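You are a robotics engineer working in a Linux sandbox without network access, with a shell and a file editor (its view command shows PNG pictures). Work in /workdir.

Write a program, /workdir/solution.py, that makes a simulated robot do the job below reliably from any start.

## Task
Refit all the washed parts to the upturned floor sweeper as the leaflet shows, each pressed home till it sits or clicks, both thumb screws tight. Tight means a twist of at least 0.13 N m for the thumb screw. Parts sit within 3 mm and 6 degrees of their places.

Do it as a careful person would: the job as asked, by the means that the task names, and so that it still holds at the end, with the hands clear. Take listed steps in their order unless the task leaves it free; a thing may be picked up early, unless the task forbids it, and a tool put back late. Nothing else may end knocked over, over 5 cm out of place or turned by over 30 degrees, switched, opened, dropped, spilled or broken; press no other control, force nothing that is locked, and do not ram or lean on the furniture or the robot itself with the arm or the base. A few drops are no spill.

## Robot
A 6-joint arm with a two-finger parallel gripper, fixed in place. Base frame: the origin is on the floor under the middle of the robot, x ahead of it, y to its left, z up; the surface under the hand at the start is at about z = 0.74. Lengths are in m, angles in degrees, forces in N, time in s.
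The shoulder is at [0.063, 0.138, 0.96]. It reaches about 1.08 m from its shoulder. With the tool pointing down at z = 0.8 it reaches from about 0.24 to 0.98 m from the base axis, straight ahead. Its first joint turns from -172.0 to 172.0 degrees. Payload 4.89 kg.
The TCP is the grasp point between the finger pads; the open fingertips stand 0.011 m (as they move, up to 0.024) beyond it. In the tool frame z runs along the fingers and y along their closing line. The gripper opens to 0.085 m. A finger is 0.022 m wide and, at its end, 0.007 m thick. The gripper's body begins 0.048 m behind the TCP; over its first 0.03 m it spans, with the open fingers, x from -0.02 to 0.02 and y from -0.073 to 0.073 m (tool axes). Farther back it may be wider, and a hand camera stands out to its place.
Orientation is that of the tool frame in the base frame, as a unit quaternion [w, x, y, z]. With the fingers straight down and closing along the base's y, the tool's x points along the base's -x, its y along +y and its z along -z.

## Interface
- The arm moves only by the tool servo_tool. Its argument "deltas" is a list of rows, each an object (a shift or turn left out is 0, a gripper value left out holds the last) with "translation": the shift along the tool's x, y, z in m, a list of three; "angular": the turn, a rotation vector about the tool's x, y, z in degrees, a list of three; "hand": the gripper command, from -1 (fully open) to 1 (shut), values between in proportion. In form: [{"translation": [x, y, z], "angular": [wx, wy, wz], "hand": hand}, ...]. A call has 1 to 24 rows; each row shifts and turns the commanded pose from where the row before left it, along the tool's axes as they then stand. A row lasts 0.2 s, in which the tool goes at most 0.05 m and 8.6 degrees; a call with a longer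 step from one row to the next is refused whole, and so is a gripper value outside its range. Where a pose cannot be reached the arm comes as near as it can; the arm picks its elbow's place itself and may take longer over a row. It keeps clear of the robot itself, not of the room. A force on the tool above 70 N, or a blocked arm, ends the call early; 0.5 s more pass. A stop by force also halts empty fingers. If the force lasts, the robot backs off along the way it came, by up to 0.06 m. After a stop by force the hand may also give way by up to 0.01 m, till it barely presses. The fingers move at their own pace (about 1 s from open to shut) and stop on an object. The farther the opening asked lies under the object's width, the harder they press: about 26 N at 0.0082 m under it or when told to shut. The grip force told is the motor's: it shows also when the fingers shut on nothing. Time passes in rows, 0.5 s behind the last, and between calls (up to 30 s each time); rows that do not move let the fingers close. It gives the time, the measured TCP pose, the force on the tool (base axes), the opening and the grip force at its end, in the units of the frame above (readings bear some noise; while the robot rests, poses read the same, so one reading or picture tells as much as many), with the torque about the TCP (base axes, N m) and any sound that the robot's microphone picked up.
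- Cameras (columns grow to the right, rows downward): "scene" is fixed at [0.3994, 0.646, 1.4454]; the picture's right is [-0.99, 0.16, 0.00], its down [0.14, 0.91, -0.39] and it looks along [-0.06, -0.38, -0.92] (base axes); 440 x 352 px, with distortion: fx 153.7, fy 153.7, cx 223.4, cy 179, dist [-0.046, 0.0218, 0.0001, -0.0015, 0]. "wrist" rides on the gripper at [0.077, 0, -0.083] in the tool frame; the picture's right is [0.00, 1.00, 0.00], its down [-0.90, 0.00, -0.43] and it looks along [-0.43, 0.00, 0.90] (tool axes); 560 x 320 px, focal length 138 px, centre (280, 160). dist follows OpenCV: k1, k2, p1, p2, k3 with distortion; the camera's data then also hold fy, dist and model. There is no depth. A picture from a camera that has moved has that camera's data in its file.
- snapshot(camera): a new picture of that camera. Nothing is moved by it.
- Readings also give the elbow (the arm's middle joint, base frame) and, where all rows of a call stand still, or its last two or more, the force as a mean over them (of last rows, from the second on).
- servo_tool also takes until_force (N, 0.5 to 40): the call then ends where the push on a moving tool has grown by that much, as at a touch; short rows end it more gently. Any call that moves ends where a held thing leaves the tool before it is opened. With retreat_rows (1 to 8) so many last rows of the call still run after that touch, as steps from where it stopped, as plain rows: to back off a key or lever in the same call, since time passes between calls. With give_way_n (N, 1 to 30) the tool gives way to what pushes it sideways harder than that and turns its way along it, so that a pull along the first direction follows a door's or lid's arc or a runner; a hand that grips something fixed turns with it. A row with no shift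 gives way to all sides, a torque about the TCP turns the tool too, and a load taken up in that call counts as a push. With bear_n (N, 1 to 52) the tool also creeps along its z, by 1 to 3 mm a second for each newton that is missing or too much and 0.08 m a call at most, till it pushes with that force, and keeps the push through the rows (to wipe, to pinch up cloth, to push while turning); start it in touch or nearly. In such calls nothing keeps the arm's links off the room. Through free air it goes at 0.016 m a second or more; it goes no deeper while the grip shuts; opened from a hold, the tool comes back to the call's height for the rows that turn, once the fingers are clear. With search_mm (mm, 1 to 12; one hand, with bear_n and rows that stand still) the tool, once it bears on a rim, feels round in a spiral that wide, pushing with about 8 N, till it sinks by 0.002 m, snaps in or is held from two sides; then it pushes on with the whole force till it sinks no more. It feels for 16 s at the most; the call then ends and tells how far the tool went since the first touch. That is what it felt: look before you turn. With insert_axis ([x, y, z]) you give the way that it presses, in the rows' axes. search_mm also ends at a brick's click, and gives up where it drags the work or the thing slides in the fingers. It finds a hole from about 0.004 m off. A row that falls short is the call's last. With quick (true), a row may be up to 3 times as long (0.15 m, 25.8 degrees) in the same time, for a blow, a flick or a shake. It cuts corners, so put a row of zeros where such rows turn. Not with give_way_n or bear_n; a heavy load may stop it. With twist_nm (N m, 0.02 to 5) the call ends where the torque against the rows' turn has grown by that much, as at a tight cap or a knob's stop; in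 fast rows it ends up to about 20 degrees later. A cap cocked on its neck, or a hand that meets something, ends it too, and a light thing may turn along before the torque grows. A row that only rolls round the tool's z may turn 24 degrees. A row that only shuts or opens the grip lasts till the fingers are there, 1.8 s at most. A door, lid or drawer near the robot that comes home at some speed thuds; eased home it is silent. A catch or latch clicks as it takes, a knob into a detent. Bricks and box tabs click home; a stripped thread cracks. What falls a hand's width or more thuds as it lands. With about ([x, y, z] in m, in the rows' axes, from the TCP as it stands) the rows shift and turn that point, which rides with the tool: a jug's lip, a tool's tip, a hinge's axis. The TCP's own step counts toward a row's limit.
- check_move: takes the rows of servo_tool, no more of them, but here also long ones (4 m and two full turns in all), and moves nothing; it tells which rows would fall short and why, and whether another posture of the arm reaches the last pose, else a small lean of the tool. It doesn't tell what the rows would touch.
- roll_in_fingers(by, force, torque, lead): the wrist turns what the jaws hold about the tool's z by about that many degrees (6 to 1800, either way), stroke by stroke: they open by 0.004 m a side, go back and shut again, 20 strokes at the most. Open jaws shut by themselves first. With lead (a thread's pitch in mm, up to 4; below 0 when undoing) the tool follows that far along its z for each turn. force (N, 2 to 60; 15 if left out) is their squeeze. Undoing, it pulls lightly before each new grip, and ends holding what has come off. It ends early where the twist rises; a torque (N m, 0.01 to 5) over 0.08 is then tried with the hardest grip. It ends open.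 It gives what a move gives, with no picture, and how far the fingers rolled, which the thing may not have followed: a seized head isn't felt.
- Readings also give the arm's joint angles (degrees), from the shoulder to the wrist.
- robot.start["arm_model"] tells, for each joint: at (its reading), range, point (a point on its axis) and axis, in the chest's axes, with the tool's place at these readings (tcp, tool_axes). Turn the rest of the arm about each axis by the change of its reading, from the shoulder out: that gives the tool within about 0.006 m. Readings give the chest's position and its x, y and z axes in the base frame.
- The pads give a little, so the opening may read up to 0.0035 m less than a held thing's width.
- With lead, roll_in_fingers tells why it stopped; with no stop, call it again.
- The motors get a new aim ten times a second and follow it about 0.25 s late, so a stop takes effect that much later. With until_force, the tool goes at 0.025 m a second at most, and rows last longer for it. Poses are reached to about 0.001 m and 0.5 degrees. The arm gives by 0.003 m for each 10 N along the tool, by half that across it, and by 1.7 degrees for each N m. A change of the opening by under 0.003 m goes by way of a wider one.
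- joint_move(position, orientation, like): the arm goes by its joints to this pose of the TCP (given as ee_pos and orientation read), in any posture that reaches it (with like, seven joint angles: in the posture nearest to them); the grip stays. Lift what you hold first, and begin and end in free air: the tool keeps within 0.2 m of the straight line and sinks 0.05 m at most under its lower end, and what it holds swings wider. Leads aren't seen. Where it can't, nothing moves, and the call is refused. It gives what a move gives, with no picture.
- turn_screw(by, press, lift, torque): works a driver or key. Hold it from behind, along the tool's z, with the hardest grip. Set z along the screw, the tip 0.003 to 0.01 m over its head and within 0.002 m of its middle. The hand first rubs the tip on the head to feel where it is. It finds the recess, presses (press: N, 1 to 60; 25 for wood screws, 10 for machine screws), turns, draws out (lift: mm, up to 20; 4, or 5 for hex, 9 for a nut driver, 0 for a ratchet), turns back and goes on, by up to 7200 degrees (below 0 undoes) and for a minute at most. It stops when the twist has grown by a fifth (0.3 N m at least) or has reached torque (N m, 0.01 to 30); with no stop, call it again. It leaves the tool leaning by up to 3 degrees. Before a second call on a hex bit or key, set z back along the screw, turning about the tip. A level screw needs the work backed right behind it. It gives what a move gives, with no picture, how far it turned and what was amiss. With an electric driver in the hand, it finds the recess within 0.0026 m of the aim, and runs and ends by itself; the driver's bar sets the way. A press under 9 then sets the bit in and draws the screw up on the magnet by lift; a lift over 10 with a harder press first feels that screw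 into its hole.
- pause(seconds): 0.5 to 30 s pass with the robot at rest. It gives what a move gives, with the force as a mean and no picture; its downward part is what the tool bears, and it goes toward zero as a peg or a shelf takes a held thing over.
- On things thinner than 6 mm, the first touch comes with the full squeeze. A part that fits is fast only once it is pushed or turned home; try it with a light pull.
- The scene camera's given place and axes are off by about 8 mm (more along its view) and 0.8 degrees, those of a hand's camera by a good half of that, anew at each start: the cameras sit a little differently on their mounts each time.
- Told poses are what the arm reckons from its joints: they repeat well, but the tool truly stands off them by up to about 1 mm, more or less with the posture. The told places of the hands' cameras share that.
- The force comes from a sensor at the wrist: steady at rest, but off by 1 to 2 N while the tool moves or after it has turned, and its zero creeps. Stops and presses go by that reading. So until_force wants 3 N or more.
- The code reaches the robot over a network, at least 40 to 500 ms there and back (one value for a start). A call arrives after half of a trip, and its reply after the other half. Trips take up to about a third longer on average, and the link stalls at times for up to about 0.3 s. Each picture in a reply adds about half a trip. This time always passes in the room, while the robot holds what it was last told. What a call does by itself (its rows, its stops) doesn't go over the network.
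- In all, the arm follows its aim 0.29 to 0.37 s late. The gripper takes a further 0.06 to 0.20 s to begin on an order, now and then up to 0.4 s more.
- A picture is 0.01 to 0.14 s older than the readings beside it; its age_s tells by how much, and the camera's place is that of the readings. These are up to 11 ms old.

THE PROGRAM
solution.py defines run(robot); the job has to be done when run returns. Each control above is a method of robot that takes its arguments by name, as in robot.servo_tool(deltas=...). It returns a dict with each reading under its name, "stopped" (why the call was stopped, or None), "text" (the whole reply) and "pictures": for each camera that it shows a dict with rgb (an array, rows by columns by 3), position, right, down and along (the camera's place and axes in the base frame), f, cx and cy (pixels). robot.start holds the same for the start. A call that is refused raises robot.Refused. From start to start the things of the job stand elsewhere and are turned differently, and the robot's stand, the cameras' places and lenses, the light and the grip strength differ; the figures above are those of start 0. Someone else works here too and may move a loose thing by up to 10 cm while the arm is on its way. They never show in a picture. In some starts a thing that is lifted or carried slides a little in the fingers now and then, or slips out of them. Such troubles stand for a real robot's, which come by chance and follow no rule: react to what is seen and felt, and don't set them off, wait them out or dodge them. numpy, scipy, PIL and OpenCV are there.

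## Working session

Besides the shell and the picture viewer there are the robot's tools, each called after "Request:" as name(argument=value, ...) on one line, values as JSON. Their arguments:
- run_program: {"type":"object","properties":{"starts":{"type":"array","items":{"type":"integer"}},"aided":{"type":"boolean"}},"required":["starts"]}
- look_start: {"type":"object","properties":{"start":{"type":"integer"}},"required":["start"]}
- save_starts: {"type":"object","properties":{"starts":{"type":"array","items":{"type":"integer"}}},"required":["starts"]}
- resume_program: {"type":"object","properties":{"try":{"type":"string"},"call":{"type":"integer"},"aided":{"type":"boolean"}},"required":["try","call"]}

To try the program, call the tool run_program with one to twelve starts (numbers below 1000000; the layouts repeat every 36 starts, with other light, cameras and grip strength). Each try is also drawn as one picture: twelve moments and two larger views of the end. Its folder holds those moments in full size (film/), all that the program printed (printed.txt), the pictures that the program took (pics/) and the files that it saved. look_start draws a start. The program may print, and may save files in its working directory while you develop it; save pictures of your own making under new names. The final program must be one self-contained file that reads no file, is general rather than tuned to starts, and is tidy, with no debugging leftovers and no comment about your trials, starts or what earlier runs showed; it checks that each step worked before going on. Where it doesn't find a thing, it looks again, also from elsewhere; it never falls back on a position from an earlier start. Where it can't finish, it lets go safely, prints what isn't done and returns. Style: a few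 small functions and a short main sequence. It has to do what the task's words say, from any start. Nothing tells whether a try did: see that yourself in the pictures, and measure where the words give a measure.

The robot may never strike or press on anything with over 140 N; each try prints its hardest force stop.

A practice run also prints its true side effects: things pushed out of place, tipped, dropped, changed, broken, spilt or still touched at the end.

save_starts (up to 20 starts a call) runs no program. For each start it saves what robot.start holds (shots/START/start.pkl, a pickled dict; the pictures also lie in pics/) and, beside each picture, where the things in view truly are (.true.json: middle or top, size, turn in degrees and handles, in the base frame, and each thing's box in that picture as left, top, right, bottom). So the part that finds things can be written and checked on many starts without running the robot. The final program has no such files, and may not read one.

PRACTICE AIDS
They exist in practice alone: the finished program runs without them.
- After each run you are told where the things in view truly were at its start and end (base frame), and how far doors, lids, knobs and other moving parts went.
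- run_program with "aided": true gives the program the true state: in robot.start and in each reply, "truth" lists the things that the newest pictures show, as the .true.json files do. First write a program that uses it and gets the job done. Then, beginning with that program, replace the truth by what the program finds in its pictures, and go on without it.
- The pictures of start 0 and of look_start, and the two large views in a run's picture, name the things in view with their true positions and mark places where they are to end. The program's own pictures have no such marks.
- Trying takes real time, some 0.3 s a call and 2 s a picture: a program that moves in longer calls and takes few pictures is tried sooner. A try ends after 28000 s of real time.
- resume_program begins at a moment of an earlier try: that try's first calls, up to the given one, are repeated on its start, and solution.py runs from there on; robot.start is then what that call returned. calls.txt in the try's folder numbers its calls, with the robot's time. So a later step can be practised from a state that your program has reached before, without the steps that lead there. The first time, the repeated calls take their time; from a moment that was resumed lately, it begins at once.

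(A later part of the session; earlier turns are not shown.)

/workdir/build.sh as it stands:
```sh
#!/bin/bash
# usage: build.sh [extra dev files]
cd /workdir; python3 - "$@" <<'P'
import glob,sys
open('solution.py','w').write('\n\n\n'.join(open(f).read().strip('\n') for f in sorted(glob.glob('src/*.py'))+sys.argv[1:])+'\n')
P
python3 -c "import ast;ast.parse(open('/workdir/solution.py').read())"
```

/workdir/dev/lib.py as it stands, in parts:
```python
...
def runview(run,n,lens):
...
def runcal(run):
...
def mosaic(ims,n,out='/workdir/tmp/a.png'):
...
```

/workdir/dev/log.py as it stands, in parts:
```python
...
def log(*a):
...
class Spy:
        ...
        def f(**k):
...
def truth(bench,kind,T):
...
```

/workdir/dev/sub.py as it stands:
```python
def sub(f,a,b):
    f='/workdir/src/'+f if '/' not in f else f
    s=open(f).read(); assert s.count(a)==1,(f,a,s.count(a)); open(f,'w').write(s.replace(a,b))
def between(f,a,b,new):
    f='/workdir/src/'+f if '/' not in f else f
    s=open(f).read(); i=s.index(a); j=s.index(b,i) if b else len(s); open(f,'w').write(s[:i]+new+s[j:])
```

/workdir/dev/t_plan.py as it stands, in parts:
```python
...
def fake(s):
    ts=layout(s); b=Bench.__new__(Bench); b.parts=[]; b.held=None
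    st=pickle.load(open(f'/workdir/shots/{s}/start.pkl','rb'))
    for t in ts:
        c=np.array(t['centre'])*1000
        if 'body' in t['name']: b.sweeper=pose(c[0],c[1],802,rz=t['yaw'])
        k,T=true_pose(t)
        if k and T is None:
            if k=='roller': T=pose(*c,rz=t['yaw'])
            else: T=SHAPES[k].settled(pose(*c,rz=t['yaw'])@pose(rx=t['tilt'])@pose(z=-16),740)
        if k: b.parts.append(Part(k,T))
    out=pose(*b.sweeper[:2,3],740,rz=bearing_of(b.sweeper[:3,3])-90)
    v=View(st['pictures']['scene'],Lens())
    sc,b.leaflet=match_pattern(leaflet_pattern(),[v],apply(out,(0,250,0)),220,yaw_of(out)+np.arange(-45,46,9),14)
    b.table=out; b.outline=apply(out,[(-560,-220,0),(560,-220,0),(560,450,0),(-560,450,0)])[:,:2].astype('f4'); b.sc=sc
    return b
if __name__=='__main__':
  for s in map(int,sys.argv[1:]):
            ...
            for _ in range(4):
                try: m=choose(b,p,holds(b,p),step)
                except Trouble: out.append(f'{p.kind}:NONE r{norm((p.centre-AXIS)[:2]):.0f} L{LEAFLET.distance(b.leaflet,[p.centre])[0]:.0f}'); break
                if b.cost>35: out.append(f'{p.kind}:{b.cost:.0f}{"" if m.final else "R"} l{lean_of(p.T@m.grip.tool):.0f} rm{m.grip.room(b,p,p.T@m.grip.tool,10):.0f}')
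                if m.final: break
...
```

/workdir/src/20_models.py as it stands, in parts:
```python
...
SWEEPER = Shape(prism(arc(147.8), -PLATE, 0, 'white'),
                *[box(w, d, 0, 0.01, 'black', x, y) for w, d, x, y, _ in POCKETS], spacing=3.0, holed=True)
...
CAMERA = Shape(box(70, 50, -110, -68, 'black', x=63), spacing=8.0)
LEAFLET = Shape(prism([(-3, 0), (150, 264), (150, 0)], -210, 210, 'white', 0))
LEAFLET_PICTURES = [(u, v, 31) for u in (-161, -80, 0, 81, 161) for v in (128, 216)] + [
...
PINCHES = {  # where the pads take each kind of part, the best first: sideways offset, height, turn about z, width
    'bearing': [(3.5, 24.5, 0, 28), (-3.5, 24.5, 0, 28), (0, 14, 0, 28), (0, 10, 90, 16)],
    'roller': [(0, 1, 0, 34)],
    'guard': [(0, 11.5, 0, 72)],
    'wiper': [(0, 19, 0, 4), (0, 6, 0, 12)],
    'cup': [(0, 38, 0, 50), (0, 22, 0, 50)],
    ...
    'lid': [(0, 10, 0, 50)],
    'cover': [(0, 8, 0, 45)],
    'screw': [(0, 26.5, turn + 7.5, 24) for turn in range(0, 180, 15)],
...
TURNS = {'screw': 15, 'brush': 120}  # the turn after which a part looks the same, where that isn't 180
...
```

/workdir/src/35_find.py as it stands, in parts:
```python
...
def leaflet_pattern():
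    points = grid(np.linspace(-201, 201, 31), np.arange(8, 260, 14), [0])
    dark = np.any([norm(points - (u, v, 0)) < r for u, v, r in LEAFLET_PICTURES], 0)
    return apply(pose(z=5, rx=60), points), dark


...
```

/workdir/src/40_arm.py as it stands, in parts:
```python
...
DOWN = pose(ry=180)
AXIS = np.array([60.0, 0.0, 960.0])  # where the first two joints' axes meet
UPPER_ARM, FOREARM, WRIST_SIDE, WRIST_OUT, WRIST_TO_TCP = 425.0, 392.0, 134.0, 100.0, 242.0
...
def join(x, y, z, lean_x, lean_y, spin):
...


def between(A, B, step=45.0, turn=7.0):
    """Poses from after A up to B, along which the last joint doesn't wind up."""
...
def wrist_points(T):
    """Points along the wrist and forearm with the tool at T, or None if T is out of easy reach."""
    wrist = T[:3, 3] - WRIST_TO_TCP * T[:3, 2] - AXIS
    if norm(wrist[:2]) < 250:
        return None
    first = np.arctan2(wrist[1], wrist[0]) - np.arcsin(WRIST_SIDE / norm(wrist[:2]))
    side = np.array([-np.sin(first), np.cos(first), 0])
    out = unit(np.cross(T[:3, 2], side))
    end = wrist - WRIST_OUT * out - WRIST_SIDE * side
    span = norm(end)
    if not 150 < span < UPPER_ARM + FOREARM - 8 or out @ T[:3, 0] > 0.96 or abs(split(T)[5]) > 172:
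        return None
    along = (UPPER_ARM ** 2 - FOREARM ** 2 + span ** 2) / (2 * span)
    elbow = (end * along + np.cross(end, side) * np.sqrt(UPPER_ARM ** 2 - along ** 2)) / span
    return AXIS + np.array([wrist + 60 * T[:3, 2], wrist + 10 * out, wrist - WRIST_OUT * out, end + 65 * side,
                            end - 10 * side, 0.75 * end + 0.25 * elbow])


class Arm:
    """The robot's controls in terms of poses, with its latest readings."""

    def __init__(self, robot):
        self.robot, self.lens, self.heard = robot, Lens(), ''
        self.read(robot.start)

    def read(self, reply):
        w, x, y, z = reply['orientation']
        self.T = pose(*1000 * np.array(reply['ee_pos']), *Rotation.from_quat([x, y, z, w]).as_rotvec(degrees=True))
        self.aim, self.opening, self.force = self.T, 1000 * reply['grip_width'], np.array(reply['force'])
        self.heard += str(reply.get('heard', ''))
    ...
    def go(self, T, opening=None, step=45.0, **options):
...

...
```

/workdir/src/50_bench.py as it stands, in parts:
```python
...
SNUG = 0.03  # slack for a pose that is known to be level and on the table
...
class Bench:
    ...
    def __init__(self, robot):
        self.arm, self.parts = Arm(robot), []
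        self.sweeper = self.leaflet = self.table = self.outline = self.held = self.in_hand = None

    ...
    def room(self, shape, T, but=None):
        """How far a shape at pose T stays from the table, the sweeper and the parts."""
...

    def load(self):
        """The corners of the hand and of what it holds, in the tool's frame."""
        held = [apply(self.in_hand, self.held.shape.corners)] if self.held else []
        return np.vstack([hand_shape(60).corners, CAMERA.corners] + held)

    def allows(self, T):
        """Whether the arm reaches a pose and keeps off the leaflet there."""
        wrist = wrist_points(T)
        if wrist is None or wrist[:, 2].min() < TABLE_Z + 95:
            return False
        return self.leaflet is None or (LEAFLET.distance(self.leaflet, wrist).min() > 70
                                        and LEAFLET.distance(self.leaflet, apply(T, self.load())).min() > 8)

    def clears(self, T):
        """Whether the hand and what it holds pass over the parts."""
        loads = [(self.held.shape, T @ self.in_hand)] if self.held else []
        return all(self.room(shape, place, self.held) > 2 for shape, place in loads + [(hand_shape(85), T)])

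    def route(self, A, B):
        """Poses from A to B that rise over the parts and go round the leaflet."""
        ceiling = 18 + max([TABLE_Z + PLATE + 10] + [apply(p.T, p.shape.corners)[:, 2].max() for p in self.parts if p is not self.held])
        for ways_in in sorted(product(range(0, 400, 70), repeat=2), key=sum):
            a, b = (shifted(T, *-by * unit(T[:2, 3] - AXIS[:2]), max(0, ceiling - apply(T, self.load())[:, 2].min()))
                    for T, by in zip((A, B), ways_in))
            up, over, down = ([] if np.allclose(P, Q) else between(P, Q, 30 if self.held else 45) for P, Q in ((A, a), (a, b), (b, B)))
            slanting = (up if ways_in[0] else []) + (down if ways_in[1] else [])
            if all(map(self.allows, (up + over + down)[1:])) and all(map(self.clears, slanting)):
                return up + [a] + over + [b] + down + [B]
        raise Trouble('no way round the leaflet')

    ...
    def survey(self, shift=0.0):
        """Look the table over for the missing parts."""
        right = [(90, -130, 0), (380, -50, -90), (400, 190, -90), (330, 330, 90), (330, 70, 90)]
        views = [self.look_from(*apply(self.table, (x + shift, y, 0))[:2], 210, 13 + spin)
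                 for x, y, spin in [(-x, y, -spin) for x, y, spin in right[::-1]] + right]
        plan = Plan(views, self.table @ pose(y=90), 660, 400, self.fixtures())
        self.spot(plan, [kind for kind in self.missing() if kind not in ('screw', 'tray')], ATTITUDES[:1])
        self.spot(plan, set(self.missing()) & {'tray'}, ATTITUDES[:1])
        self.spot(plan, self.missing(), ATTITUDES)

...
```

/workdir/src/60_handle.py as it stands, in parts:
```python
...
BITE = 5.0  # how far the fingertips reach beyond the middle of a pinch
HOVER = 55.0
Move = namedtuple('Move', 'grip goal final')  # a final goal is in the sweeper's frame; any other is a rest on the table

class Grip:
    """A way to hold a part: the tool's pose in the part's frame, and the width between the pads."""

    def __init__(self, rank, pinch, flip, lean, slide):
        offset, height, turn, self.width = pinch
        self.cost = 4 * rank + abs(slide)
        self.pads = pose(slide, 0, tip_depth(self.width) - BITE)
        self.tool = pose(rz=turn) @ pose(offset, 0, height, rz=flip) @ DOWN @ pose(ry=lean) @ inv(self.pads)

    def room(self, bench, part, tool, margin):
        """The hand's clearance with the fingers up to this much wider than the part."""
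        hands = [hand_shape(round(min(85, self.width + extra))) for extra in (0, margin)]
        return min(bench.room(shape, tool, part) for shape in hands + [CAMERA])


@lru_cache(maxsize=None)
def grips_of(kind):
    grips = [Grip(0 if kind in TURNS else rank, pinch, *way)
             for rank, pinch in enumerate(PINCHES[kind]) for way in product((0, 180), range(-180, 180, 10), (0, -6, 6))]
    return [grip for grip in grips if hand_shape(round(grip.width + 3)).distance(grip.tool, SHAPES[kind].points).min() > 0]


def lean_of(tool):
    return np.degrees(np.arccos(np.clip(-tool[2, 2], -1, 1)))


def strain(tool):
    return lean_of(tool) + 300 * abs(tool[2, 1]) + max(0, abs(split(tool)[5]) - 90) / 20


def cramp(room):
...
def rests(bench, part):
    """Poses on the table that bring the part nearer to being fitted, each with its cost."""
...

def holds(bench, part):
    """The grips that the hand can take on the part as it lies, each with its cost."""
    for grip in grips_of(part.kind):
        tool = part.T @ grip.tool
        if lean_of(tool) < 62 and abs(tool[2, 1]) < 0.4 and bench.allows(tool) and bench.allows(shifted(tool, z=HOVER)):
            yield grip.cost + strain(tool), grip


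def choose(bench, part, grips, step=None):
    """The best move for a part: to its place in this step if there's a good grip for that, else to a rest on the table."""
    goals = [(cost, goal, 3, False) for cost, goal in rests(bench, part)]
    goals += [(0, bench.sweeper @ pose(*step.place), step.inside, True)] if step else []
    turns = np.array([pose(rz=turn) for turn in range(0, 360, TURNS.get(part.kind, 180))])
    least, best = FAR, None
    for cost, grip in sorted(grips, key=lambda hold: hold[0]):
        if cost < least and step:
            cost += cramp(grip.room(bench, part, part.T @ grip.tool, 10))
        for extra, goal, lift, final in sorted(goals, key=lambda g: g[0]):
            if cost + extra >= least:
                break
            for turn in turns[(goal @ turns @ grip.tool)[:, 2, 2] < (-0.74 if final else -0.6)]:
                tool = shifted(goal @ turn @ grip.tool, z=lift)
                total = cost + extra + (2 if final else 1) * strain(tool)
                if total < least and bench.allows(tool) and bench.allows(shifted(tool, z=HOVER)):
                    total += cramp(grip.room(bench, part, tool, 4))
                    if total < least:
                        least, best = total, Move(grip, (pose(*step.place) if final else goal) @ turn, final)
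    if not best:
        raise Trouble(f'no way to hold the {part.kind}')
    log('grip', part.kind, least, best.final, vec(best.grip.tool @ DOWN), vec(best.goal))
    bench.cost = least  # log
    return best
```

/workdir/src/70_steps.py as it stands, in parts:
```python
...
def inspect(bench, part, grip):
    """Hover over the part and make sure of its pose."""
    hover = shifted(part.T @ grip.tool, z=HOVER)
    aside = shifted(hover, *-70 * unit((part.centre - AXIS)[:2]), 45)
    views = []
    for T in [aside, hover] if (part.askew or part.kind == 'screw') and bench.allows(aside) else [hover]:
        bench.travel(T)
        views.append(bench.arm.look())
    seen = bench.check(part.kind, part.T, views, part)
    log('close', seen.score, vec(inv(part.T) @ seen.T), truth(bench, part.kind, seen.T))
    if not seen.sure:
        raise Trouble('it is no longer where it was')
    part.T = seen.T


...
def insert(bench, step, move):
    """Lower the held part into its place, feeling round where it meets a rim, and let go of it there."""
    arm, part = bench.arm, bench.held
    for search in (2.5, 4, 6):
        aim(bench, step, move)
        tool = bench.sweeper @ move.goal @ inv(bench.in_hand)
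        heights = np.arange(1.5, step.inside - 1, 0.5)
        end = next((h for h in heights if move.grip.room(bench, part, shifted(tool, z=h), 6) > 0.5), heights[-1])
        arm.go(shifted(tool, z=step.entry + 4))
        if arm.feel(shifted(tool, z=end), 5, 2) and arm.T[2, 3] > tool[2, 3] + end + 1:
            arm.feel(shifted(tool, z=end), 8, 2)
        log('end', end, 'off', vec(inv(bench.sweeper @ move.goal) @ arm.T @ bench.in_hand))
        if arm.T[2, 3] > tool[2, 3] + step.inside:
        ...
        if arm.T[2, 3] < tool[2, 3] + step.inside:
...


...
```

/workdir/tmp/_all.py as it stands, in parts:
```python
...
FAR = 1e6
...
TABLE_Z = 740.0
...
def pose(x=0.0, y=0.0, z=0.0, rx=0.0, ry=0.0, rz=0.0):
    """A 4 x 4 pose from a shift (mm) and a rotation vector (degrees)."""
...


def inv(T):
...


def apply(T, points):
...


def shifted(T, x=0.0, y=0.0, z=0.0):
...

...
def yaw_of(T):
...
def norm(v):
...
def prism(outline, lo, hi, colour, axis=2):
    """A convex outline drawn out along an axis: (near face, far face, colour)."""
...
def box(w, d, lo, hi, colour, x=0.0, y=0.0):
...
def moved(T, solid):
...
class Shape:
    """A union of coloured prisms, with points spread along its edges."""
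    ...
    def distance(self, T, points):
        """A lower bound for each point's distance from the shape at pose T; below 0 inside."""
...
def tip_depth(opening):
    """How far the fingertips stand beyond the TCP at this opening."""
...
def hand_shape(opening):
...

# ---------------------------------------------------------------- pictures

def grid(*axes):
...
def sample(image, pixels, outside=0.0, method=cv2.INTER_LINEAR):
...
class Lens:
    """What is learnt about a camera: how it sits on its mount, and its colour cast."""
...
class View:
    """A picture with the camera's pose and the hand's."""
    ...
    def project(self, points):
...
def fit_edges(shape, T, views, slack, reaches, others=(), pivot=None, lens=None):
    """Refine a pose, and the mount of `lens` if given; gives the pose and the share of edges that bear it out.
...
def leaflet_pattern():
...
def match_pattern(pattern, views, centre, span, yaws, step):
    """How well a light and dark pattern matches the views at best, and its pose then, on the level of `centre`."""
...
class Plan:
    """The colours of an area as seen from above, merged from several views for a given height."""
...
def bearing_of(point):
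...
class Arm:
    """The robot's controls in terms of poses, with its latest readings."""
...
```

View /workdir/tmp/a.png

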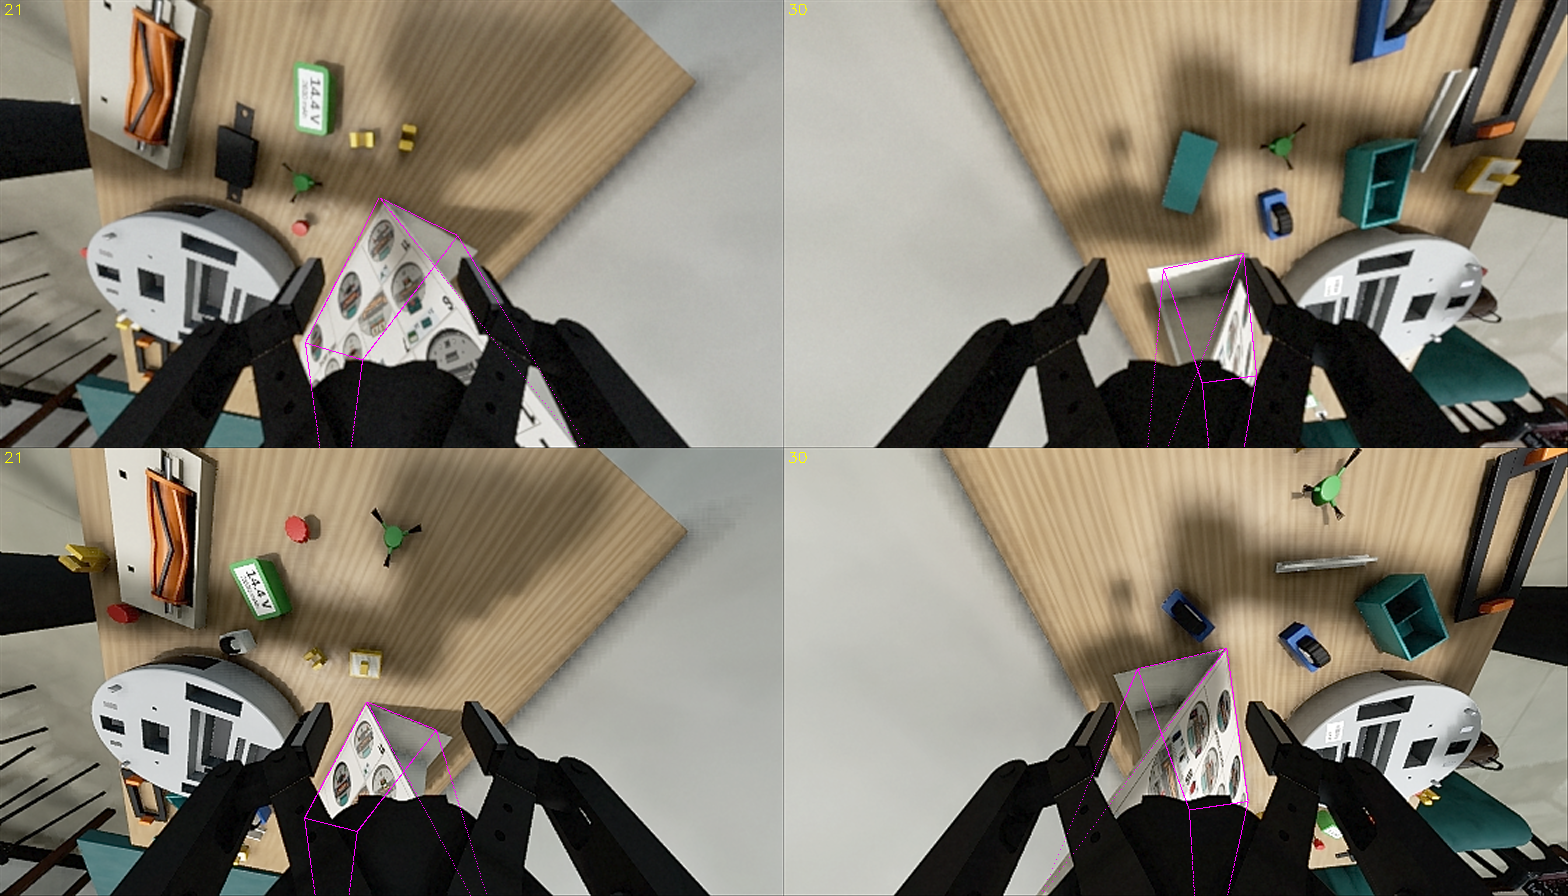

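```bash
cd /workdir && ./py - <<'E'
from dev.sub import *
sub('20_models.py',"LEAFLET = Shape(prism([(-3, 0), (150, 264), (150, 0)], -210, 210, 'white', 0))",
"""SHEET = pose(z=5, rx=60)  # the sheet in the frame of the leaflet's stand
LEAFLET = Shape(moved(SHEET, box(420, 300, -2, 0, 'white', y=150)), box(420, 193, 0, 4, 'white', y=94.5),
                prism([(2, 4), (120, 208), (170, 4)], -130, 130, 'white', 0), spacing=6.0)""")
sub('35_find.py',"apply(pose(z=5, rx=60), points)","apply(SHEET, points)")
between('40_arm.py','    return AXIS + np.array([wrist + 60','\n\n\nclass Arm','''    bend = wrist - WRIST_OUT * out
    links = [(wrist + 140 * T[:3, 2], wrist - 25 * T[:3, 2]), (wrist, bend - 25 * out), (bend, end - 25 * side), (end, (end + elbow) / 2)]
    return AXIS + np.vstack([np.linspace(a, b, 7) for a, b in links])''')
sub('40_arm.py','Points along the wrist and forearm','Points along the axes of the wrist and forearm')
between('50_bench.py','    def load(self)','    def clears(','''    def load(self):
        """Points all over the hand and what it holds, in the tool's frame."""
        held = [apply(self.in_hand, self.held.shape.corners)] if self.held else []
        return np.vstack([hand_shape(70).points[::3], CAMERA.points[::2]] + held)

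    def off_leaflet(self, points):
        across, up, before = apply(inv(self.leaflet @ SHEET), points).T
        return norm(np.c_[abs(across) - 210, up - 300, before].clip(0)).min()

    def allows(self, T):
        """Whether the arm reaches a pose and keeps off the leaflet there."""
        wrist = wrist_points(T)
        if wrist is None or wrist[7:, 2].min() < TABLE_Z + 95:
            return False
        return self.leaflet is None or self.off_leaflet(wrist) > 52 and self.off_leaflet(apply(T, self.load())) > 6

''')
between('60_handle.py','class Grip:','def lean_of','''class Grip:
    """A way to hold a part: the tool's pose in the part's frame, and the width between the pads.

    A skewed grip comes at the part turned about the upright; the part turns into line as the fingers shut.
    """

    def __init__(self, rank, pinch, flip, lean, slide, skew):
        offset, height, turn, self.width = pinch
        self.cost = 4 * rank + abs(slide) + 2 * abs(skew)
        self.gape = min(85, self.width + 10 + abs(skew))
        self.pads = pose(slide, 0, tip_depth(self.width) - BITE)
        self.tool, self.approach = (pose(rz=turn) @ pose(offset, 0, height, rz=flip + by) @ DOWN @ pose(ry=lean) @ inv(self.pads)
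                                    for by in (0, skew))

    def fits(self, shape):
        return all(hand_shape(round(opening)).distance(T, shape.points).min() > gap
                   for T, opening, gap in ((self.tool, self.width + 3, 0), (self.approach, self.gape, 1.5)))

    def cramp(self, bench, part, tool, opening):
        """The cost of too little room for the hand with the fingers up to this wide."""
        return cramp(min(bench.room(shape, tool, part) for shape in (hand_shape(round(self.width)), hand_shape(round(opening)), CAMERA)))


@lru_cache(maxsize=None)
def grips_of(kind):
    ways = list(product((0, 180), range(-140, 141, 10), (0, -6, 6), [0] if kind == 'screw' else range(-36, 37, 12)))
    return [Grip(0 if kind in TURNS else rank, pinch, *way) for rank, pinch in enumerate(PINCHES[kind]) for way in ways]


''')
between('60_handle.py','def holds(','    if not best:','''def holds(part):
    """The grips that suit the way the part lies, the best first, each with its cost."""
    tools = [(part.T @ grip.approach, grip) for grip in grips_of(part.kind)]
    return sorted([(grip.cost + strain(T), grip) for T, grip in tools if T[2, 2] < -0.47 and abs(T[2, 1]) < 0.4], key=lambda hold: hold[0])


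def taking_cost(bench, part, grip):
    tool = part.T @ grip.approach
    if bench.held:
        return 0
    return grip.cramp(bench, part, tool, grip.gape) if within_reach(bench, tool) and grip.fits(part.shape) else FAR


def within_reach(bench, tool):
    return all(bench.allows(shifted(tool, z=z)) for z in (0, HOVER / 2, HOVER))


def choose(bench, part, grips, step=None):
    """The best move for a part: to its place in this step if there's a good grip for that, else to a rest on the table."""
    goals = [(0, bench.sweeper @ pose(*step.place), step.inside - 1, True)] if step else []
    goals += [(cost, goal, 3, False) for cost, goal in sorted(rests(bench, part), key=lambda rest: rest[0])]
    turns = np.array([pose(rz=turn) for turn in range(0, 360, TURNS.get(part.kind, 180))])
    least, best = FAR, None
    for cost, grip in grips:
        cost += taking_cost(bench, part, grip) if cost < least else 0
        for extra, goal, lift, final in [goal for goal in goals if cost + goal[0] < least]:
            for turn in turns[(goal @ turns @ grip.tool)[:, 2, 2] < (-0.74 if final else -0.6)]:
                tool = shifted(goal @ turn @ grip.tool, z=lift)
                total = cost + extra + (2 if final else 1) * strain(tool)
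                if total < least and within_reach(bench, tool):
                    total += grip.cramp(bench, part, tool, grip.width + 4)
                    if total < least:
                        least, best = total, Move(grip, (pose(*step.place) if final else goal) @ turn, final)
''')
sub('70_steps.py',"hover = shifted(part.T @ grip.tool","hover = shifted(part.T @ grip.approach")
sub('70_steps.py',"""part.T @ grip.tool
    arm.go(shifted(tool, z=HOVER - 10), grip.width + 10)""","""part.T @ grip.approach
    arm.go(shifted(tool, z=HOVER - 10), grip.gape)""")
sub('70_steps.py',"move.grip.room(bench, part, shifted(tool, z=h), 6) > 0.5","not move.grip.cramp(bench, part, shifted(tool, z=h), move.grip.width + 6)")
sub('70_steps.py',"holds(bench, part)","holds(part)")
sub('dev/t_plan.py',"holds(b,p)","holds(p)")
sub('dev/t_plan.py',"rm{m.grip.room(b,p,p.T@m.grip.tool,10):.0f}","g{m.grip.cost} cr{taking_cost(b,p,m.grip):.0f}{rt(b,p,m)}")
sub('dev/t_plan.py',"if __name__","""def rt(b,p,m):
    try: b.route(shifted(p.T@m.grip.approach,z=HOVER),join(*b.sweeper[:2,3],900,0,0,0)); return ''
    except Trouble: return ' NOROUTE'
if __name__""")
E
(./py dev/t_plan.py $(seq 0 2 35) > tmp/p0 2>&1 & ./py dev/t_plan.py $(seq 1 2 35) > tmp/p1 2>&1; wait); sort -n tmp/p0 tmp/p1 | sed 's/ 0\.[0-9]* \[.*\]//' | grep :
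```

```text
1 10s bearing:207R l40 g18 cr0
3 3s battery:166 l30 g76 cr0
7 5s cover:55 l0 g54 cr1, screw:90 l30 g0 cr0
8 4s bearing:44 l10 g14 cr0, screw:191R l40 g0 cr0
10 4s brush:106 l20 g6 cr40
11 8s screw:335R l60 g6 cr37, screw:126 l60 g6 cr0
12 4s battery:162 l30 g72 cr0, wheel:64 l20 g4 cr0
14 3s bearing:60 l20 g0 cr0
18 11s bearing:90 l20 g30 cr0, screw:334R l60 g6 cr37, screw:126 l60 g6 cr0, brush:90 l20 g30 cr0 NOROUTE
19 4s bearing:54 l10 g24 cr0
20 5s bearing:138 l30 g48 cr0, roller:66 l20 g6 cr0
21 5s battery:54 l10 g24 cr0, wheel:60 l20 g0 cr0
22 3s cover:NONE r1001 L203
23 7s bearing:132 l20 g72 cr0, brush:117 l30 g0 cr27
24 3s bearing:124 l40 g4 cr0, brush:60 l20 g0 cr0
25 3s brush:84 l10 g54 cr0
28 4s bearing:124 l40 g4 cr0, wheel:64 l20 g4 cr0, brush:60 l20 g0 cr0
29 3s brush:117 l30 g0 cr27
30 5s screw:128 l60 g6 cr0, brush:66 l20 g6 cr0
31 7s bearing:79 l0 g78 cr0
32 4s bearing:108 l20 g48 cr0
33 3s filter:70 l20 g10 cr0
35 3s brush:192 l40 g24 cr48
```

```bash
cd /workdir && cat > tmp/q.py <<'E'
from dev.t_plan import *
ims=[]
for s in range(36):
    b=fake(s); st=pickle.load(open(f'/workdir/shots/{s}/start.pkl','rb'))
    v=View(st['pictures']['scene'],Lens())
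    xs=np.arange(100,620,3.); ys=np.arange(450,-250,-3.)
    P=apply(b.table,grid(xs,ys,[12])).reshape(len(xs),len(ys),3).transpose(1,0,2)
    im=np.ascontiguousarray((255*(sample(v.rgb.astype('f4'),v.project(P))/255)**.7).astype('u1')[...,::-1])
    a=apply(inv(b.table),AXIS); cv2.circle(im,(int((a[0]-100)/3),int((450-a[1])/3)),int(926/3),(0,0,255))
    cv2.putText(im,str(s),(3,14),0,.5,(0,255,255)); ims.append(im)
mosaic(ims,9)
E
./py tmp/q.py
```

```text
(no output)
```

View /workdir/tmp/a.png

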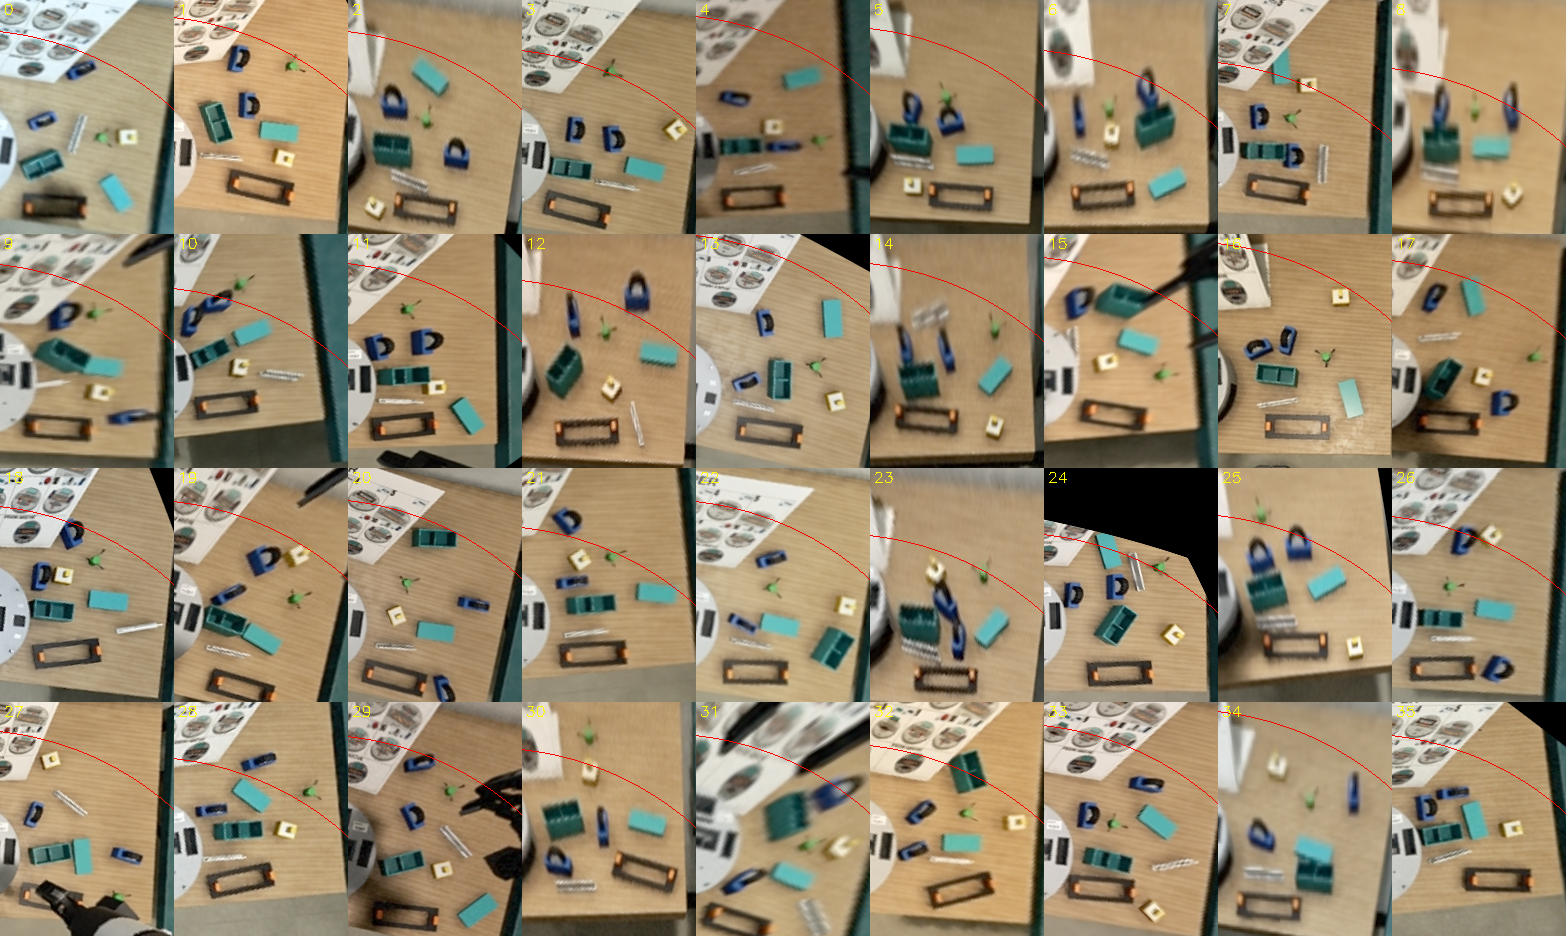

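```bash
cd /workdir && ./py - <<'E'
from dev.sub import *
sub('20_models.py',"'cover': [(0, 8, 0, 45)]","'cover': [(0, 8, 0, 45), (0, 11.5, 90, 76)]")
between('50_bench.py',"        for ways_in in sorted(","            up, over, down","""        back = -(self.table if self.leaflet is None else self.leaflet)[:2, 1]
        for ways_in in sorted(product(range(0, 400, 70), repeat=2), key=sum):
            a, b = (shifted(T, *by * back, max(0, ceiling - apply(T, self.load())[:, 2].min())) for T, by in zip((A, B), ways_in))
""")
sub('50_bench.py',"""        self.arm, self.parts = Arm(robot), []
        self.sweeper = self.leaflet = self.table = self.outline""","""        self.arm, self.parts, self.table = Arm(robot), [], pose(rz=-90)
        self.sweeper = self.leaflet = self.outline""")
sub('50_bench.py',"""        plan = Plan(views, self.table @ pose(y=90)""","""        self.leaflet, _ = fit_edges(LEAFLET, self.leaflet, views, (10, 10, SNUG, SNUG, SNUG, 4), (6, 4, 2), [(SWEEPER, self.sweeper)])
        plan = Plan(views, self.table @ pose(y=90)""")
E
cat > tmp/q.py <<'E'
from dev.lib import *
for run in ('runs/011_start2','runs/011_start0'):
    L,B=runcal(run)
    have=[int(f[-7:-4]) for f in sorted(glob.glob(run+'/v*.pkl'))]
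    out=pose(*B[:2,3],740,rz=bearing_of(B[:3,3])-90)
    sc,lf=match_pattern(leaflet_pattern(),[runview(run,have[1],L)],apply(out,(0,250,0)),220,yaw_of(out)+np.arange(-45,46,9),14)
    t=[t for n in have[:40] for t in runview(run,n,L).truth if 'leaf' in t['name']][0]
    l2,sh=fit_edges(LEAFLET,lf,[runview(run,n,L) for n in have[6:14]],(10,10,SNUG,SNUG,SNUG,4),(6,4,2),[(SWEEPER,B)])
    for T in lf,l2: print(apply(inv(T),np.array(t['centre'])*1000),yaw_of(T)-t['yaw'],sh)
E
./py tmp/q.py; ./py dev/t_plan.py 18 22; bash build.sh dev/log.py
```

```text
[  4.13  92.31 133.  ] 2.454643046877621 0.43490304709141275
[  0.49  93.8  133.  ] -0.28227265353395836 0.43490304709141275
18 15s 0.63 [ 37. 222.   0.] bearing:90 l20 g30 cr0, screw:334R l60 g6 cr37, screw:126 l60 g6 cr0, brush:90 l20 g30 cr0
22 3s 0.63 [  0. 186.  -9.] cover:94 l30 g4 cr0Traceback (most recent call last):
  File "/workdir/tmp/q.py", line 7, in <module>
    t=[t for n in have[:40] for t in runview(run,n,L).truth if 'leaf' in t['name']][0]
      ~~~~~~~~~~~~~~~~~~~~~~~~~~~~~~~~~~~~~~~~~~~~~~~~~~~~~~~~~~~~~~~~~~~~~~~~~~~~~^^^
IndexError: list index out of range
```

Request:
run_program(starts=[18,8], aided=true)

```text
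start 18: the program ran to its end; ended at 515 s after 214 calls; force stops 0; side effects: none; picture: runs/013_start18/film.png
truly, at the start (base frame, m): floor sweeper body middle [0.424, 0.455, 0.776], turned 45.0 degrees; roller bearing middle [0.201, 0.831, 0.754], turned -20.0 degrees; roller bearing middle [0.251, 0.925, 0.754], turned -22.0 degrees; brush roller middle [0.149, 0.618, 0.762], turned -50.0 degrees; battery pack middle [0.307, 0.84, 0.758], turned 111.0 degrees; battery cover middle [0.216, 0.662, 0.747], turned -44.0 degrees; pleated filter middle [0.714, 0.384, 0.757], turned -50.0 degrees; pleated filter middle [0.096, 0.78, 0.757], turned -169.0 degrees; wheel unit middle [0.803, 0.466, 0.769], turned 165.0 degrees; corner brush middle [0.447, 0.912, 0.751], turned 161.0 degrees; thumb screw middle [-0.018, 0.716, 0.756], turned 68.0 degrees; wheel unit middle [0.657, 0.424, 0.769], turned -45.0 degrees; corner brush middle [0.812, 0.364, 0.751], turned -131.0 degrees; thumb screw middle [0.315, 0.649, 0.756], turned 20.0 degrees; roller guard middle [0.581, 0.197, 0.753], turned 148.0 degrees; wiper strip middle [0.788, 0.127, 0.753], turned 150.0 degrees
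truly, at the end (base frame, m): floor sweeper body middle [0.432, 0.465, 0.776], turned 44.0 degrees; roller bearing middle [0.364, 0.421, 0.786], turned -136.0 degrees; roller bearing middle [0.477, 0.532, 0.791], turned -136.0 degrees; brush roller middle [0.149, 0.618, 0.762], turned -50.0 degrees; battery pack middle [0.307, 0.84, 0.758], turned 111.0 degrees; battery cover middle [0.216, 0.662, 0.747], turned -44.0 degrees; pleated filter middle [0.714, 0.384, 0.757], turned -50.0 degrees; pleated filter middle [0.096, 0.78, 0.757], turned -169.0 degrees; wheel unit middle [0.803, 0.466, 0.769], turned 165.0 degrees; corner brush middle [0.447, 0.912, 0.751], turned 161.0 degrees; thumb screw middle [-0.018, 0.716, 0.756], turned 68.0 degrees; wheel unit middle [0.657, 0.424, 0.769], turned -45.0 degrees; corner brush middle [0.812, 0.364, 0.751], turned -131.0 degrees; thumb screw middle [0.315, 0.649, 0.756], turned 20.0 degrees; roller guard middle [0.581, 0.197, 0.753], turned 148.0 degrees; wiper strip middle [0.788, 0.127, 0.753], turned 150.0 degrees
bearing: the fingers missed it
bearing: it stands -4 mm proud
bearing: something is in the way of the fingers
bearing: something is in the way of the fingers
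bearing: something is in the way of the fingers
bearing: something is in the way of the fingers
bearing: something is in the way of the fingers
bearing: something is in the way of the fingers
bearing: something is in the way of the fingers
bearing: something is in the way of the fingers
Stopped: the bearing could not be fitted. Not fitted: bearing, roller, guard, wiper, cup, battery, filter, filter, lid, cover, screw, screw, caster, wheel, wheel, brush, brush

start 8: the program ran to its end; ended at 1135 s after 384 calls; force stops 0; side effects: none; picture: runs/013_start8/film.png
truly, at the start (base frame, m): floor sweeper body middle [0.486, 0.522, 0.776], turned -44.0 degrees; roller bearing middle [0.203, 0.902, 0.754], turned 174.0 degrees; roller bearing middle [0.418, 0.788, 0.754], turned -99.0 degrees; brush roller middle [0.112, 0.909, 0.757], turned 45.0 degrees; battery pack middle [0.343, 0.763, 0.758], turned 174.0 degrees; battery cover middle [0.27, 0.715, 0.747], turned -37.0 degrees; pleated filter middle [0.728, 0.118, 0.757], turned -176.0 degrees; pleated filter middle [0.171, 0.797, 0.757], turned -73.0 degrees; wheel unit middle [0.875, 0.308, 0.769], turned 156.0 degrees; corner brush middle [0.323, 0.888, 0.751], turned -21.0 degrees; thumb screw middle [0.142, 0.722, 0.76], turned 17.0 degrees; wheel unit middle [0.718, 0.443, 0.769], turned -58.0 degrees; corner brush middle [0.805, 0.38, 0.751], turned 26.0 degrees; thumb screw middle [0.27, 0.651, 0.752], turned 51.0 degrees; roller guard middle [0.597, 0.201, 0.753], turned -42.0 degrees; wiper strip middle [0.602, 0.305, 0.753], turned -53.0 degrees
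truly, at the end (base frame, m): floor sweeper body middle [0.485, 0.523, 0.776], turned -45.0 degrees; brush roller middle [0.497, 0.534, 0.79], turned -45.0 degrees; battery cover middle [0.443, 0.478, 0.809], turned 136.0 degrees; wheel unit middle [0.875, 0.308, 0.769], turned 156.0 degrees; wheel unit middle [0.718, 0.443, 0.769], turned -58.0 degrees; corner brush middle [0.805, 0.38, 0.751], turned 26.0 degrees; roller guard middle [0.497, 0.534, 0.807], turned -45.0 degrees; wiper strip middle [0.53, 0.568, 0.807], turned -44.0 degrees; front caster middle [0.4, 0.436, 0.813], turned -45.0 degrees; dust cup middle [0.557, 0.595, 0.792], turned -45.0 degrees; dust cup lid middle [0.557, 0.595, 0.817], turned -45.0 degrees; leaflet middle [0.689, 0.727, 0.873], turned -47.0 degrees
roller: stopped in row 8: the held thing left the tool; the commanded pose is now the measured one
caster: stopped in row 5: the held thing left the tool; the commanded pose is now the measured one
Stopped: no caster is to be seen. Not fitted: caster, wheel, wheel, brush, brush
```

```bash
cd /workdir && ./lg runs/013_start18 | sed -n '/^missing/,$p' | grep -v snap | head -90 | cut -c1-170
```

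```text
missing [screw]
===== bearing [200.93 832.09 740. 0. -0. 159.96]
grip bearing 0.22 True [3.5 0. 43.2 0. -0. 0.] [-79.5 16. -30. 0. 0. 0.]
 #37 servo 21 p [197. 832.7 840.6] F [-1.7 1. 0.5] w 85.1 g 0.0 
close 1.42 [0.56 -0.31 -0. 0. -0. -0.16] TRUE [-1. 1.3 14.] yaw 0.2 tilt 0 foot -62
 #39 servo 2 p [196.8 833.1 829.7] F [-1.9 1.2 0.4] w 38.4 g 0.1 
 #40 servo 11 {until_force: 6} p [196.9 832.9 783.4] F [-0.1 -0.1 0.3] w 38.4 g 0.1 
 #41 servo 2 p [196.9 832.9 783.6] F [-0.4 -0.3 0.6] w 28.0 g 22.3 
in hand -0.0 0.4
 #42 servo 4 p [197.1 833.4 838.2] F [-0.1 -0.6 -0.9] w 28.0 g 22.0 
 #43 servo 23 p [358. 413.7 861.3] F [4.9 -3.6 0.] w 28.0 g 21.5 
firm 0.43 [-0.3 -0.06 -0. 0. -0. -0.01] slid 0.46 [-0.22 -0.06 0.16 0. -1.59 -0.02]
TRUE [-0.9 0.2 14.3] yaw 0.3 tilt 0 foot 16
track 0.55 [-0.18 -0.54 -0. -0. 0. -0.11]
 #45 servo 2 p [357.9 413.8 850.] F [5.6 -3.6 -0.1] w 28.0 g 21.6 
 #46 servo 18 {until_force: 5} p [358.4 414.2 816.9] F [-0.1 0.1 -0.3] w 28.0 g 21.8 
end 1.5 off [-0.22 0.81 1.1 0.11 -0.04 -0.12]
 #47 servo 2 p [358.5 414.2 816.9] F [-0.1 0. -0.5] w 32.0 g 0.0 
 #48 servo 2 p [358. 413.6 842.4] F [-0.6 0.6 -0.3] w 32.0 g 0.0 
 #49 servo 2 p [357.9 413.7 842.5] F [-0.5 0.2 -0.5] w 14.1 g 0.2 
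 #50 servo 2 p [359.4 414.2 842.3] F [-0.6 0.4 -0.5] w 14.1 g 0.0 
 #51 servo 8 {until_force: 20} p [359.3 414.1 824.8] F [0.2 -0.1 2.] w 14.1 g 0.0 STOP8 
 #52 servo 2 p [359.6 414.4 841.8] F [0.4 -0.1 0.] w 14.1 g 0.1 
proud [-0.03] 
===== bearing [250.8 926.19 740. 0. -0. 158.05]
grip bearing 108.08 True [-2.9 0. 42.07 0. -20. 0.] [79.5 16. -30. 0. 0. 0.]
 #53 servo 21 p [251.4 923. 837.6] F [-4. 1.8 0.8] w 84.8 g 0.1 
close 1.18 [0.42 0. -0. -0. -0. 0.04] TRUE [-1. 1. 14.] yaw -0.1 tilt 0 foot -62
 #55 servo 2 p [251.4 922.9 827.4] F [-4.9 1.7 0.4] w 61.6 g 0.0 
 #56 servo 11 {until_force: 6} p [251.2 923.1 783.1] F [0.3 0.1 -0.3] w 61.6 g 0.0 
 #57 servo 2 p [251.2 923.1 783.2] F [-0.1 0.2 -0.2] w 32.0 g 21.7 
in hand 0.66 0.95
 #58 servo 2 p [251.2 923.1 783.2] F [0. 0.3 0.] w 41.9 g 0.1 
TROUBLE the fingers missed it
 #59 servo 3 p [251.3 923.3 838.2] F [0.4 0.6 -0.4] w 41.9 g 0.0 
 #60 servo 11 p [254.6 854.2 930.3] F [-0.2 1.5 -0.6] w 85.1 g 0.0 
 #62 servo 15 p [236.5 858.3 930.1] F [3. -0.4 -0.3] w 85.1 g 0.1 
 #64 servo 15 p [218.5 861.2 930.2] F [8.5 -3.4 0.] w 85.1 g 0.2 
recheck bearing 1.37 [-0.6 0.69 0. -0. 0. -0.55]
recheck battery 1.48 [0.28 -0.01 -0. -0. -0. 0.07]
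===== bearing [250.71 925.48 740. -0. -0. 157.54]
grip bearing 94.08 True [-15.53 0. 40.02 0. -20. 0.] [79.5 16. -30. 0. 0. 0.]
 #66 servo 24 p [219.1 863.6 851.8] F [-0.2 0. -0.3] w 85.1 g 0.1 
 #67 servo 5 p [263.2 917.8 834.9] F [-0.5 0. -0.4] w 85.1 g 0.1 
close 0.74 [0.71 -0.19 -0. -0. 0. -2.42] TRUE [-1.6 1.4 14.] yaw 2.9 tilt 0 foot -62
 #69 servo 2 p [263.1 917.4 824.4] F [0.1 0. -0.1] w 49.9 g 0.1 
 #70 servo 10 {until_force: 6} p [263.3 917.1 779.8] F [-0.2 0.3 0.1] w 49.9 g 0.0 
 #71 servo 2 p [263.4 917.5 780.6] F [-0.2 0.5 1.6] w 29.6 g 21.9 
in hand 0.07 0.64
 #72 servo 4 p [262.7 918. 834.8] F [0.1 0.7 -0.4] w 29.6 g 21.7 
 #73 servo 24 p [458.6 512.5 871.7] F [4.6 -1.7 0.5] w 29.6 g 22.0 
 #74 servo 2 p [458.6 512.4 858.8] F [4.7 -2.4 0.8] w 29.6 g 22.3 
firm 0.26 [-0.09 -0.01 -0. 0. -0. -0.01] slid 0.28 [-2.54 -0. 0.55 0. -0.75 -0.01]
TRUE [-0.2 -0.4 13.8] yaw 10.3 tilt 1 foot 16
track 0.92 [0.17 0.66 -0.01 -0. 0. 0.17]
 #76 servo 2 p [458.2 513.5 847.8] F [4.5 -2.1 0.3] w 29.6 g 21.5 
 #77 servo 18 {until_force: 5} p [458. 513.8 842.1] F [0.1 -0.2 -0.1] w 29.1 g 21.7 STOP6 
 #78 servo 15 {until_force: 8} p [457.7 513.5 841.6] F [-0.1 0.1 0.6] w 29.1 g 21.6 STOP4 
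end 1.5 off [0.22 0.35 28.86 -0.21 -0.27 0.31]
 #79 servo 2 {bear_n: 9, search_mm: 2.5, insert_axis: [0.35, 0.0, 0.94]} p [457.4 512.5 834.8] F [-1.7 -1.7 8.] w 28.0 g 21.7 {the tool went since the first touch: [-0.00
off [0.6 0.75 22.61 0.35 -2.14 2.06]
 #80 servo 2 p [457.7 512.4 846.8] F [0.5 -0.5 -0.2] w 28.0 g 21.8 
 #81 servo 6 p [458.1 513.3 855.9] F [0.4 0.8 0.3] w 28.0 g 22.0 
firm 0.22 [-0.03 -0.03 -0. 0. -0. 0.] slid 0.36 [-5.03 -0.01 -3.18 0. -3. 0.]
TRUE [3.1 -0.7 17.8] yaw 0.3 tilt 22 foot 15
track 0.94 [5.14 -0.26 -0.01 -0. 0. -0.37]
 #83 servo 2 p [462.2 516. 845.1] F [0.2 0.4 0.5] w 28.0 g 22.1 
 #84 servo 17 {until_force: 5} p [462.2 516.1 838.] F [-0.4 -0.1 0.5] w 28.0 g 21.8 STOP6 
 #85 servo 13 {until_force: 8} p [462. 515.8 837.5] F [-0.8 0.1 -0.4] w 28.0 g 21.7 STOP4 
end 1.5 off [-0.5 -0.25 24.71 0.34 -0.02 -0.42]
 #86 servo 2 {bear_n: 9, search_mm: 4, insert_axis: [0.34, -0.01, 0.94]} p [460.7 512.5 820.7] F [0.1 -0.1 0.6] w 28.0 g 21.7 STOP2: it sank and bears again, or is held f
off [-2.96 -2.32 8.23 -0.67 -1.13 -0.14]
 #87 servo 2 p [460.6 512.6 820.7] F [-0.6 0.6 -0.2] w 32.0 g 0.1 
 #88 servo 2 p [461. 512.6 845.4] F [-0.2 0.2 -1.1] w 32.0 g 0.0 
 #89 servo 2 p [461.1 512.6 845.4] F [-0.3 0.4 -0.7] w 14.1 g 0.0 
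 #90 servo 5 p [470.5 525.8 845.7] F [-0.2 0.6 -1.2] w 14.1 g 0.0 
 #91 servo 8 {until_force: 20} p [472.3 524.2 821.] F [0.4 -0.8 1.8] w 14.4 g 0.6 STOP8 
 #92 servo 2 p [471.1 526.1 844.9] F [0.3 0.2 -0.6] w 14.1 g 0.1 
proud [-3.82] 
 #93 servo 2 p [470.5 525.2 844.8] F [-0.2 0.2 -0.3] w 14.1 g 0.1 
 #94 servo 8 {until_force: 35} p [471.9 524.4 821.1] F [-0.6 -7.3 24.3] w 15.2 g 2.2 
 #95 servo 2 p [469.6 526. 834.1] F [0.6 0.1 0.2] w 14.1 g 0.1 
proud [-3.72] 
TROUBLE it stands -4 mm proud
 #96 servo 3 p [469.8 526.3 888.9] F [0.7 -0.1 0.3] w 14.1 g 0.0 
 #97 servo 16 p [495.6 523. 930.9] F [-4.5 2.8 0.1] w 84.8 g 0.1 
 #99 servo 15 p [467.9 520. 930.5] F [0.2 0.2 0.5] w 84.8 g 0.0 
 #101 servo 15 p [463.8 547.8 930.6] F [5.5 -3.6 0.8] w 84.8 g 0.0 
recheck bearing 1.03 [9.88 0.89 4.7 -5.48 -7.58 1.2]
===== bearing [479.8 535.05 776.89 -2.26 -9.34 45.7]
```

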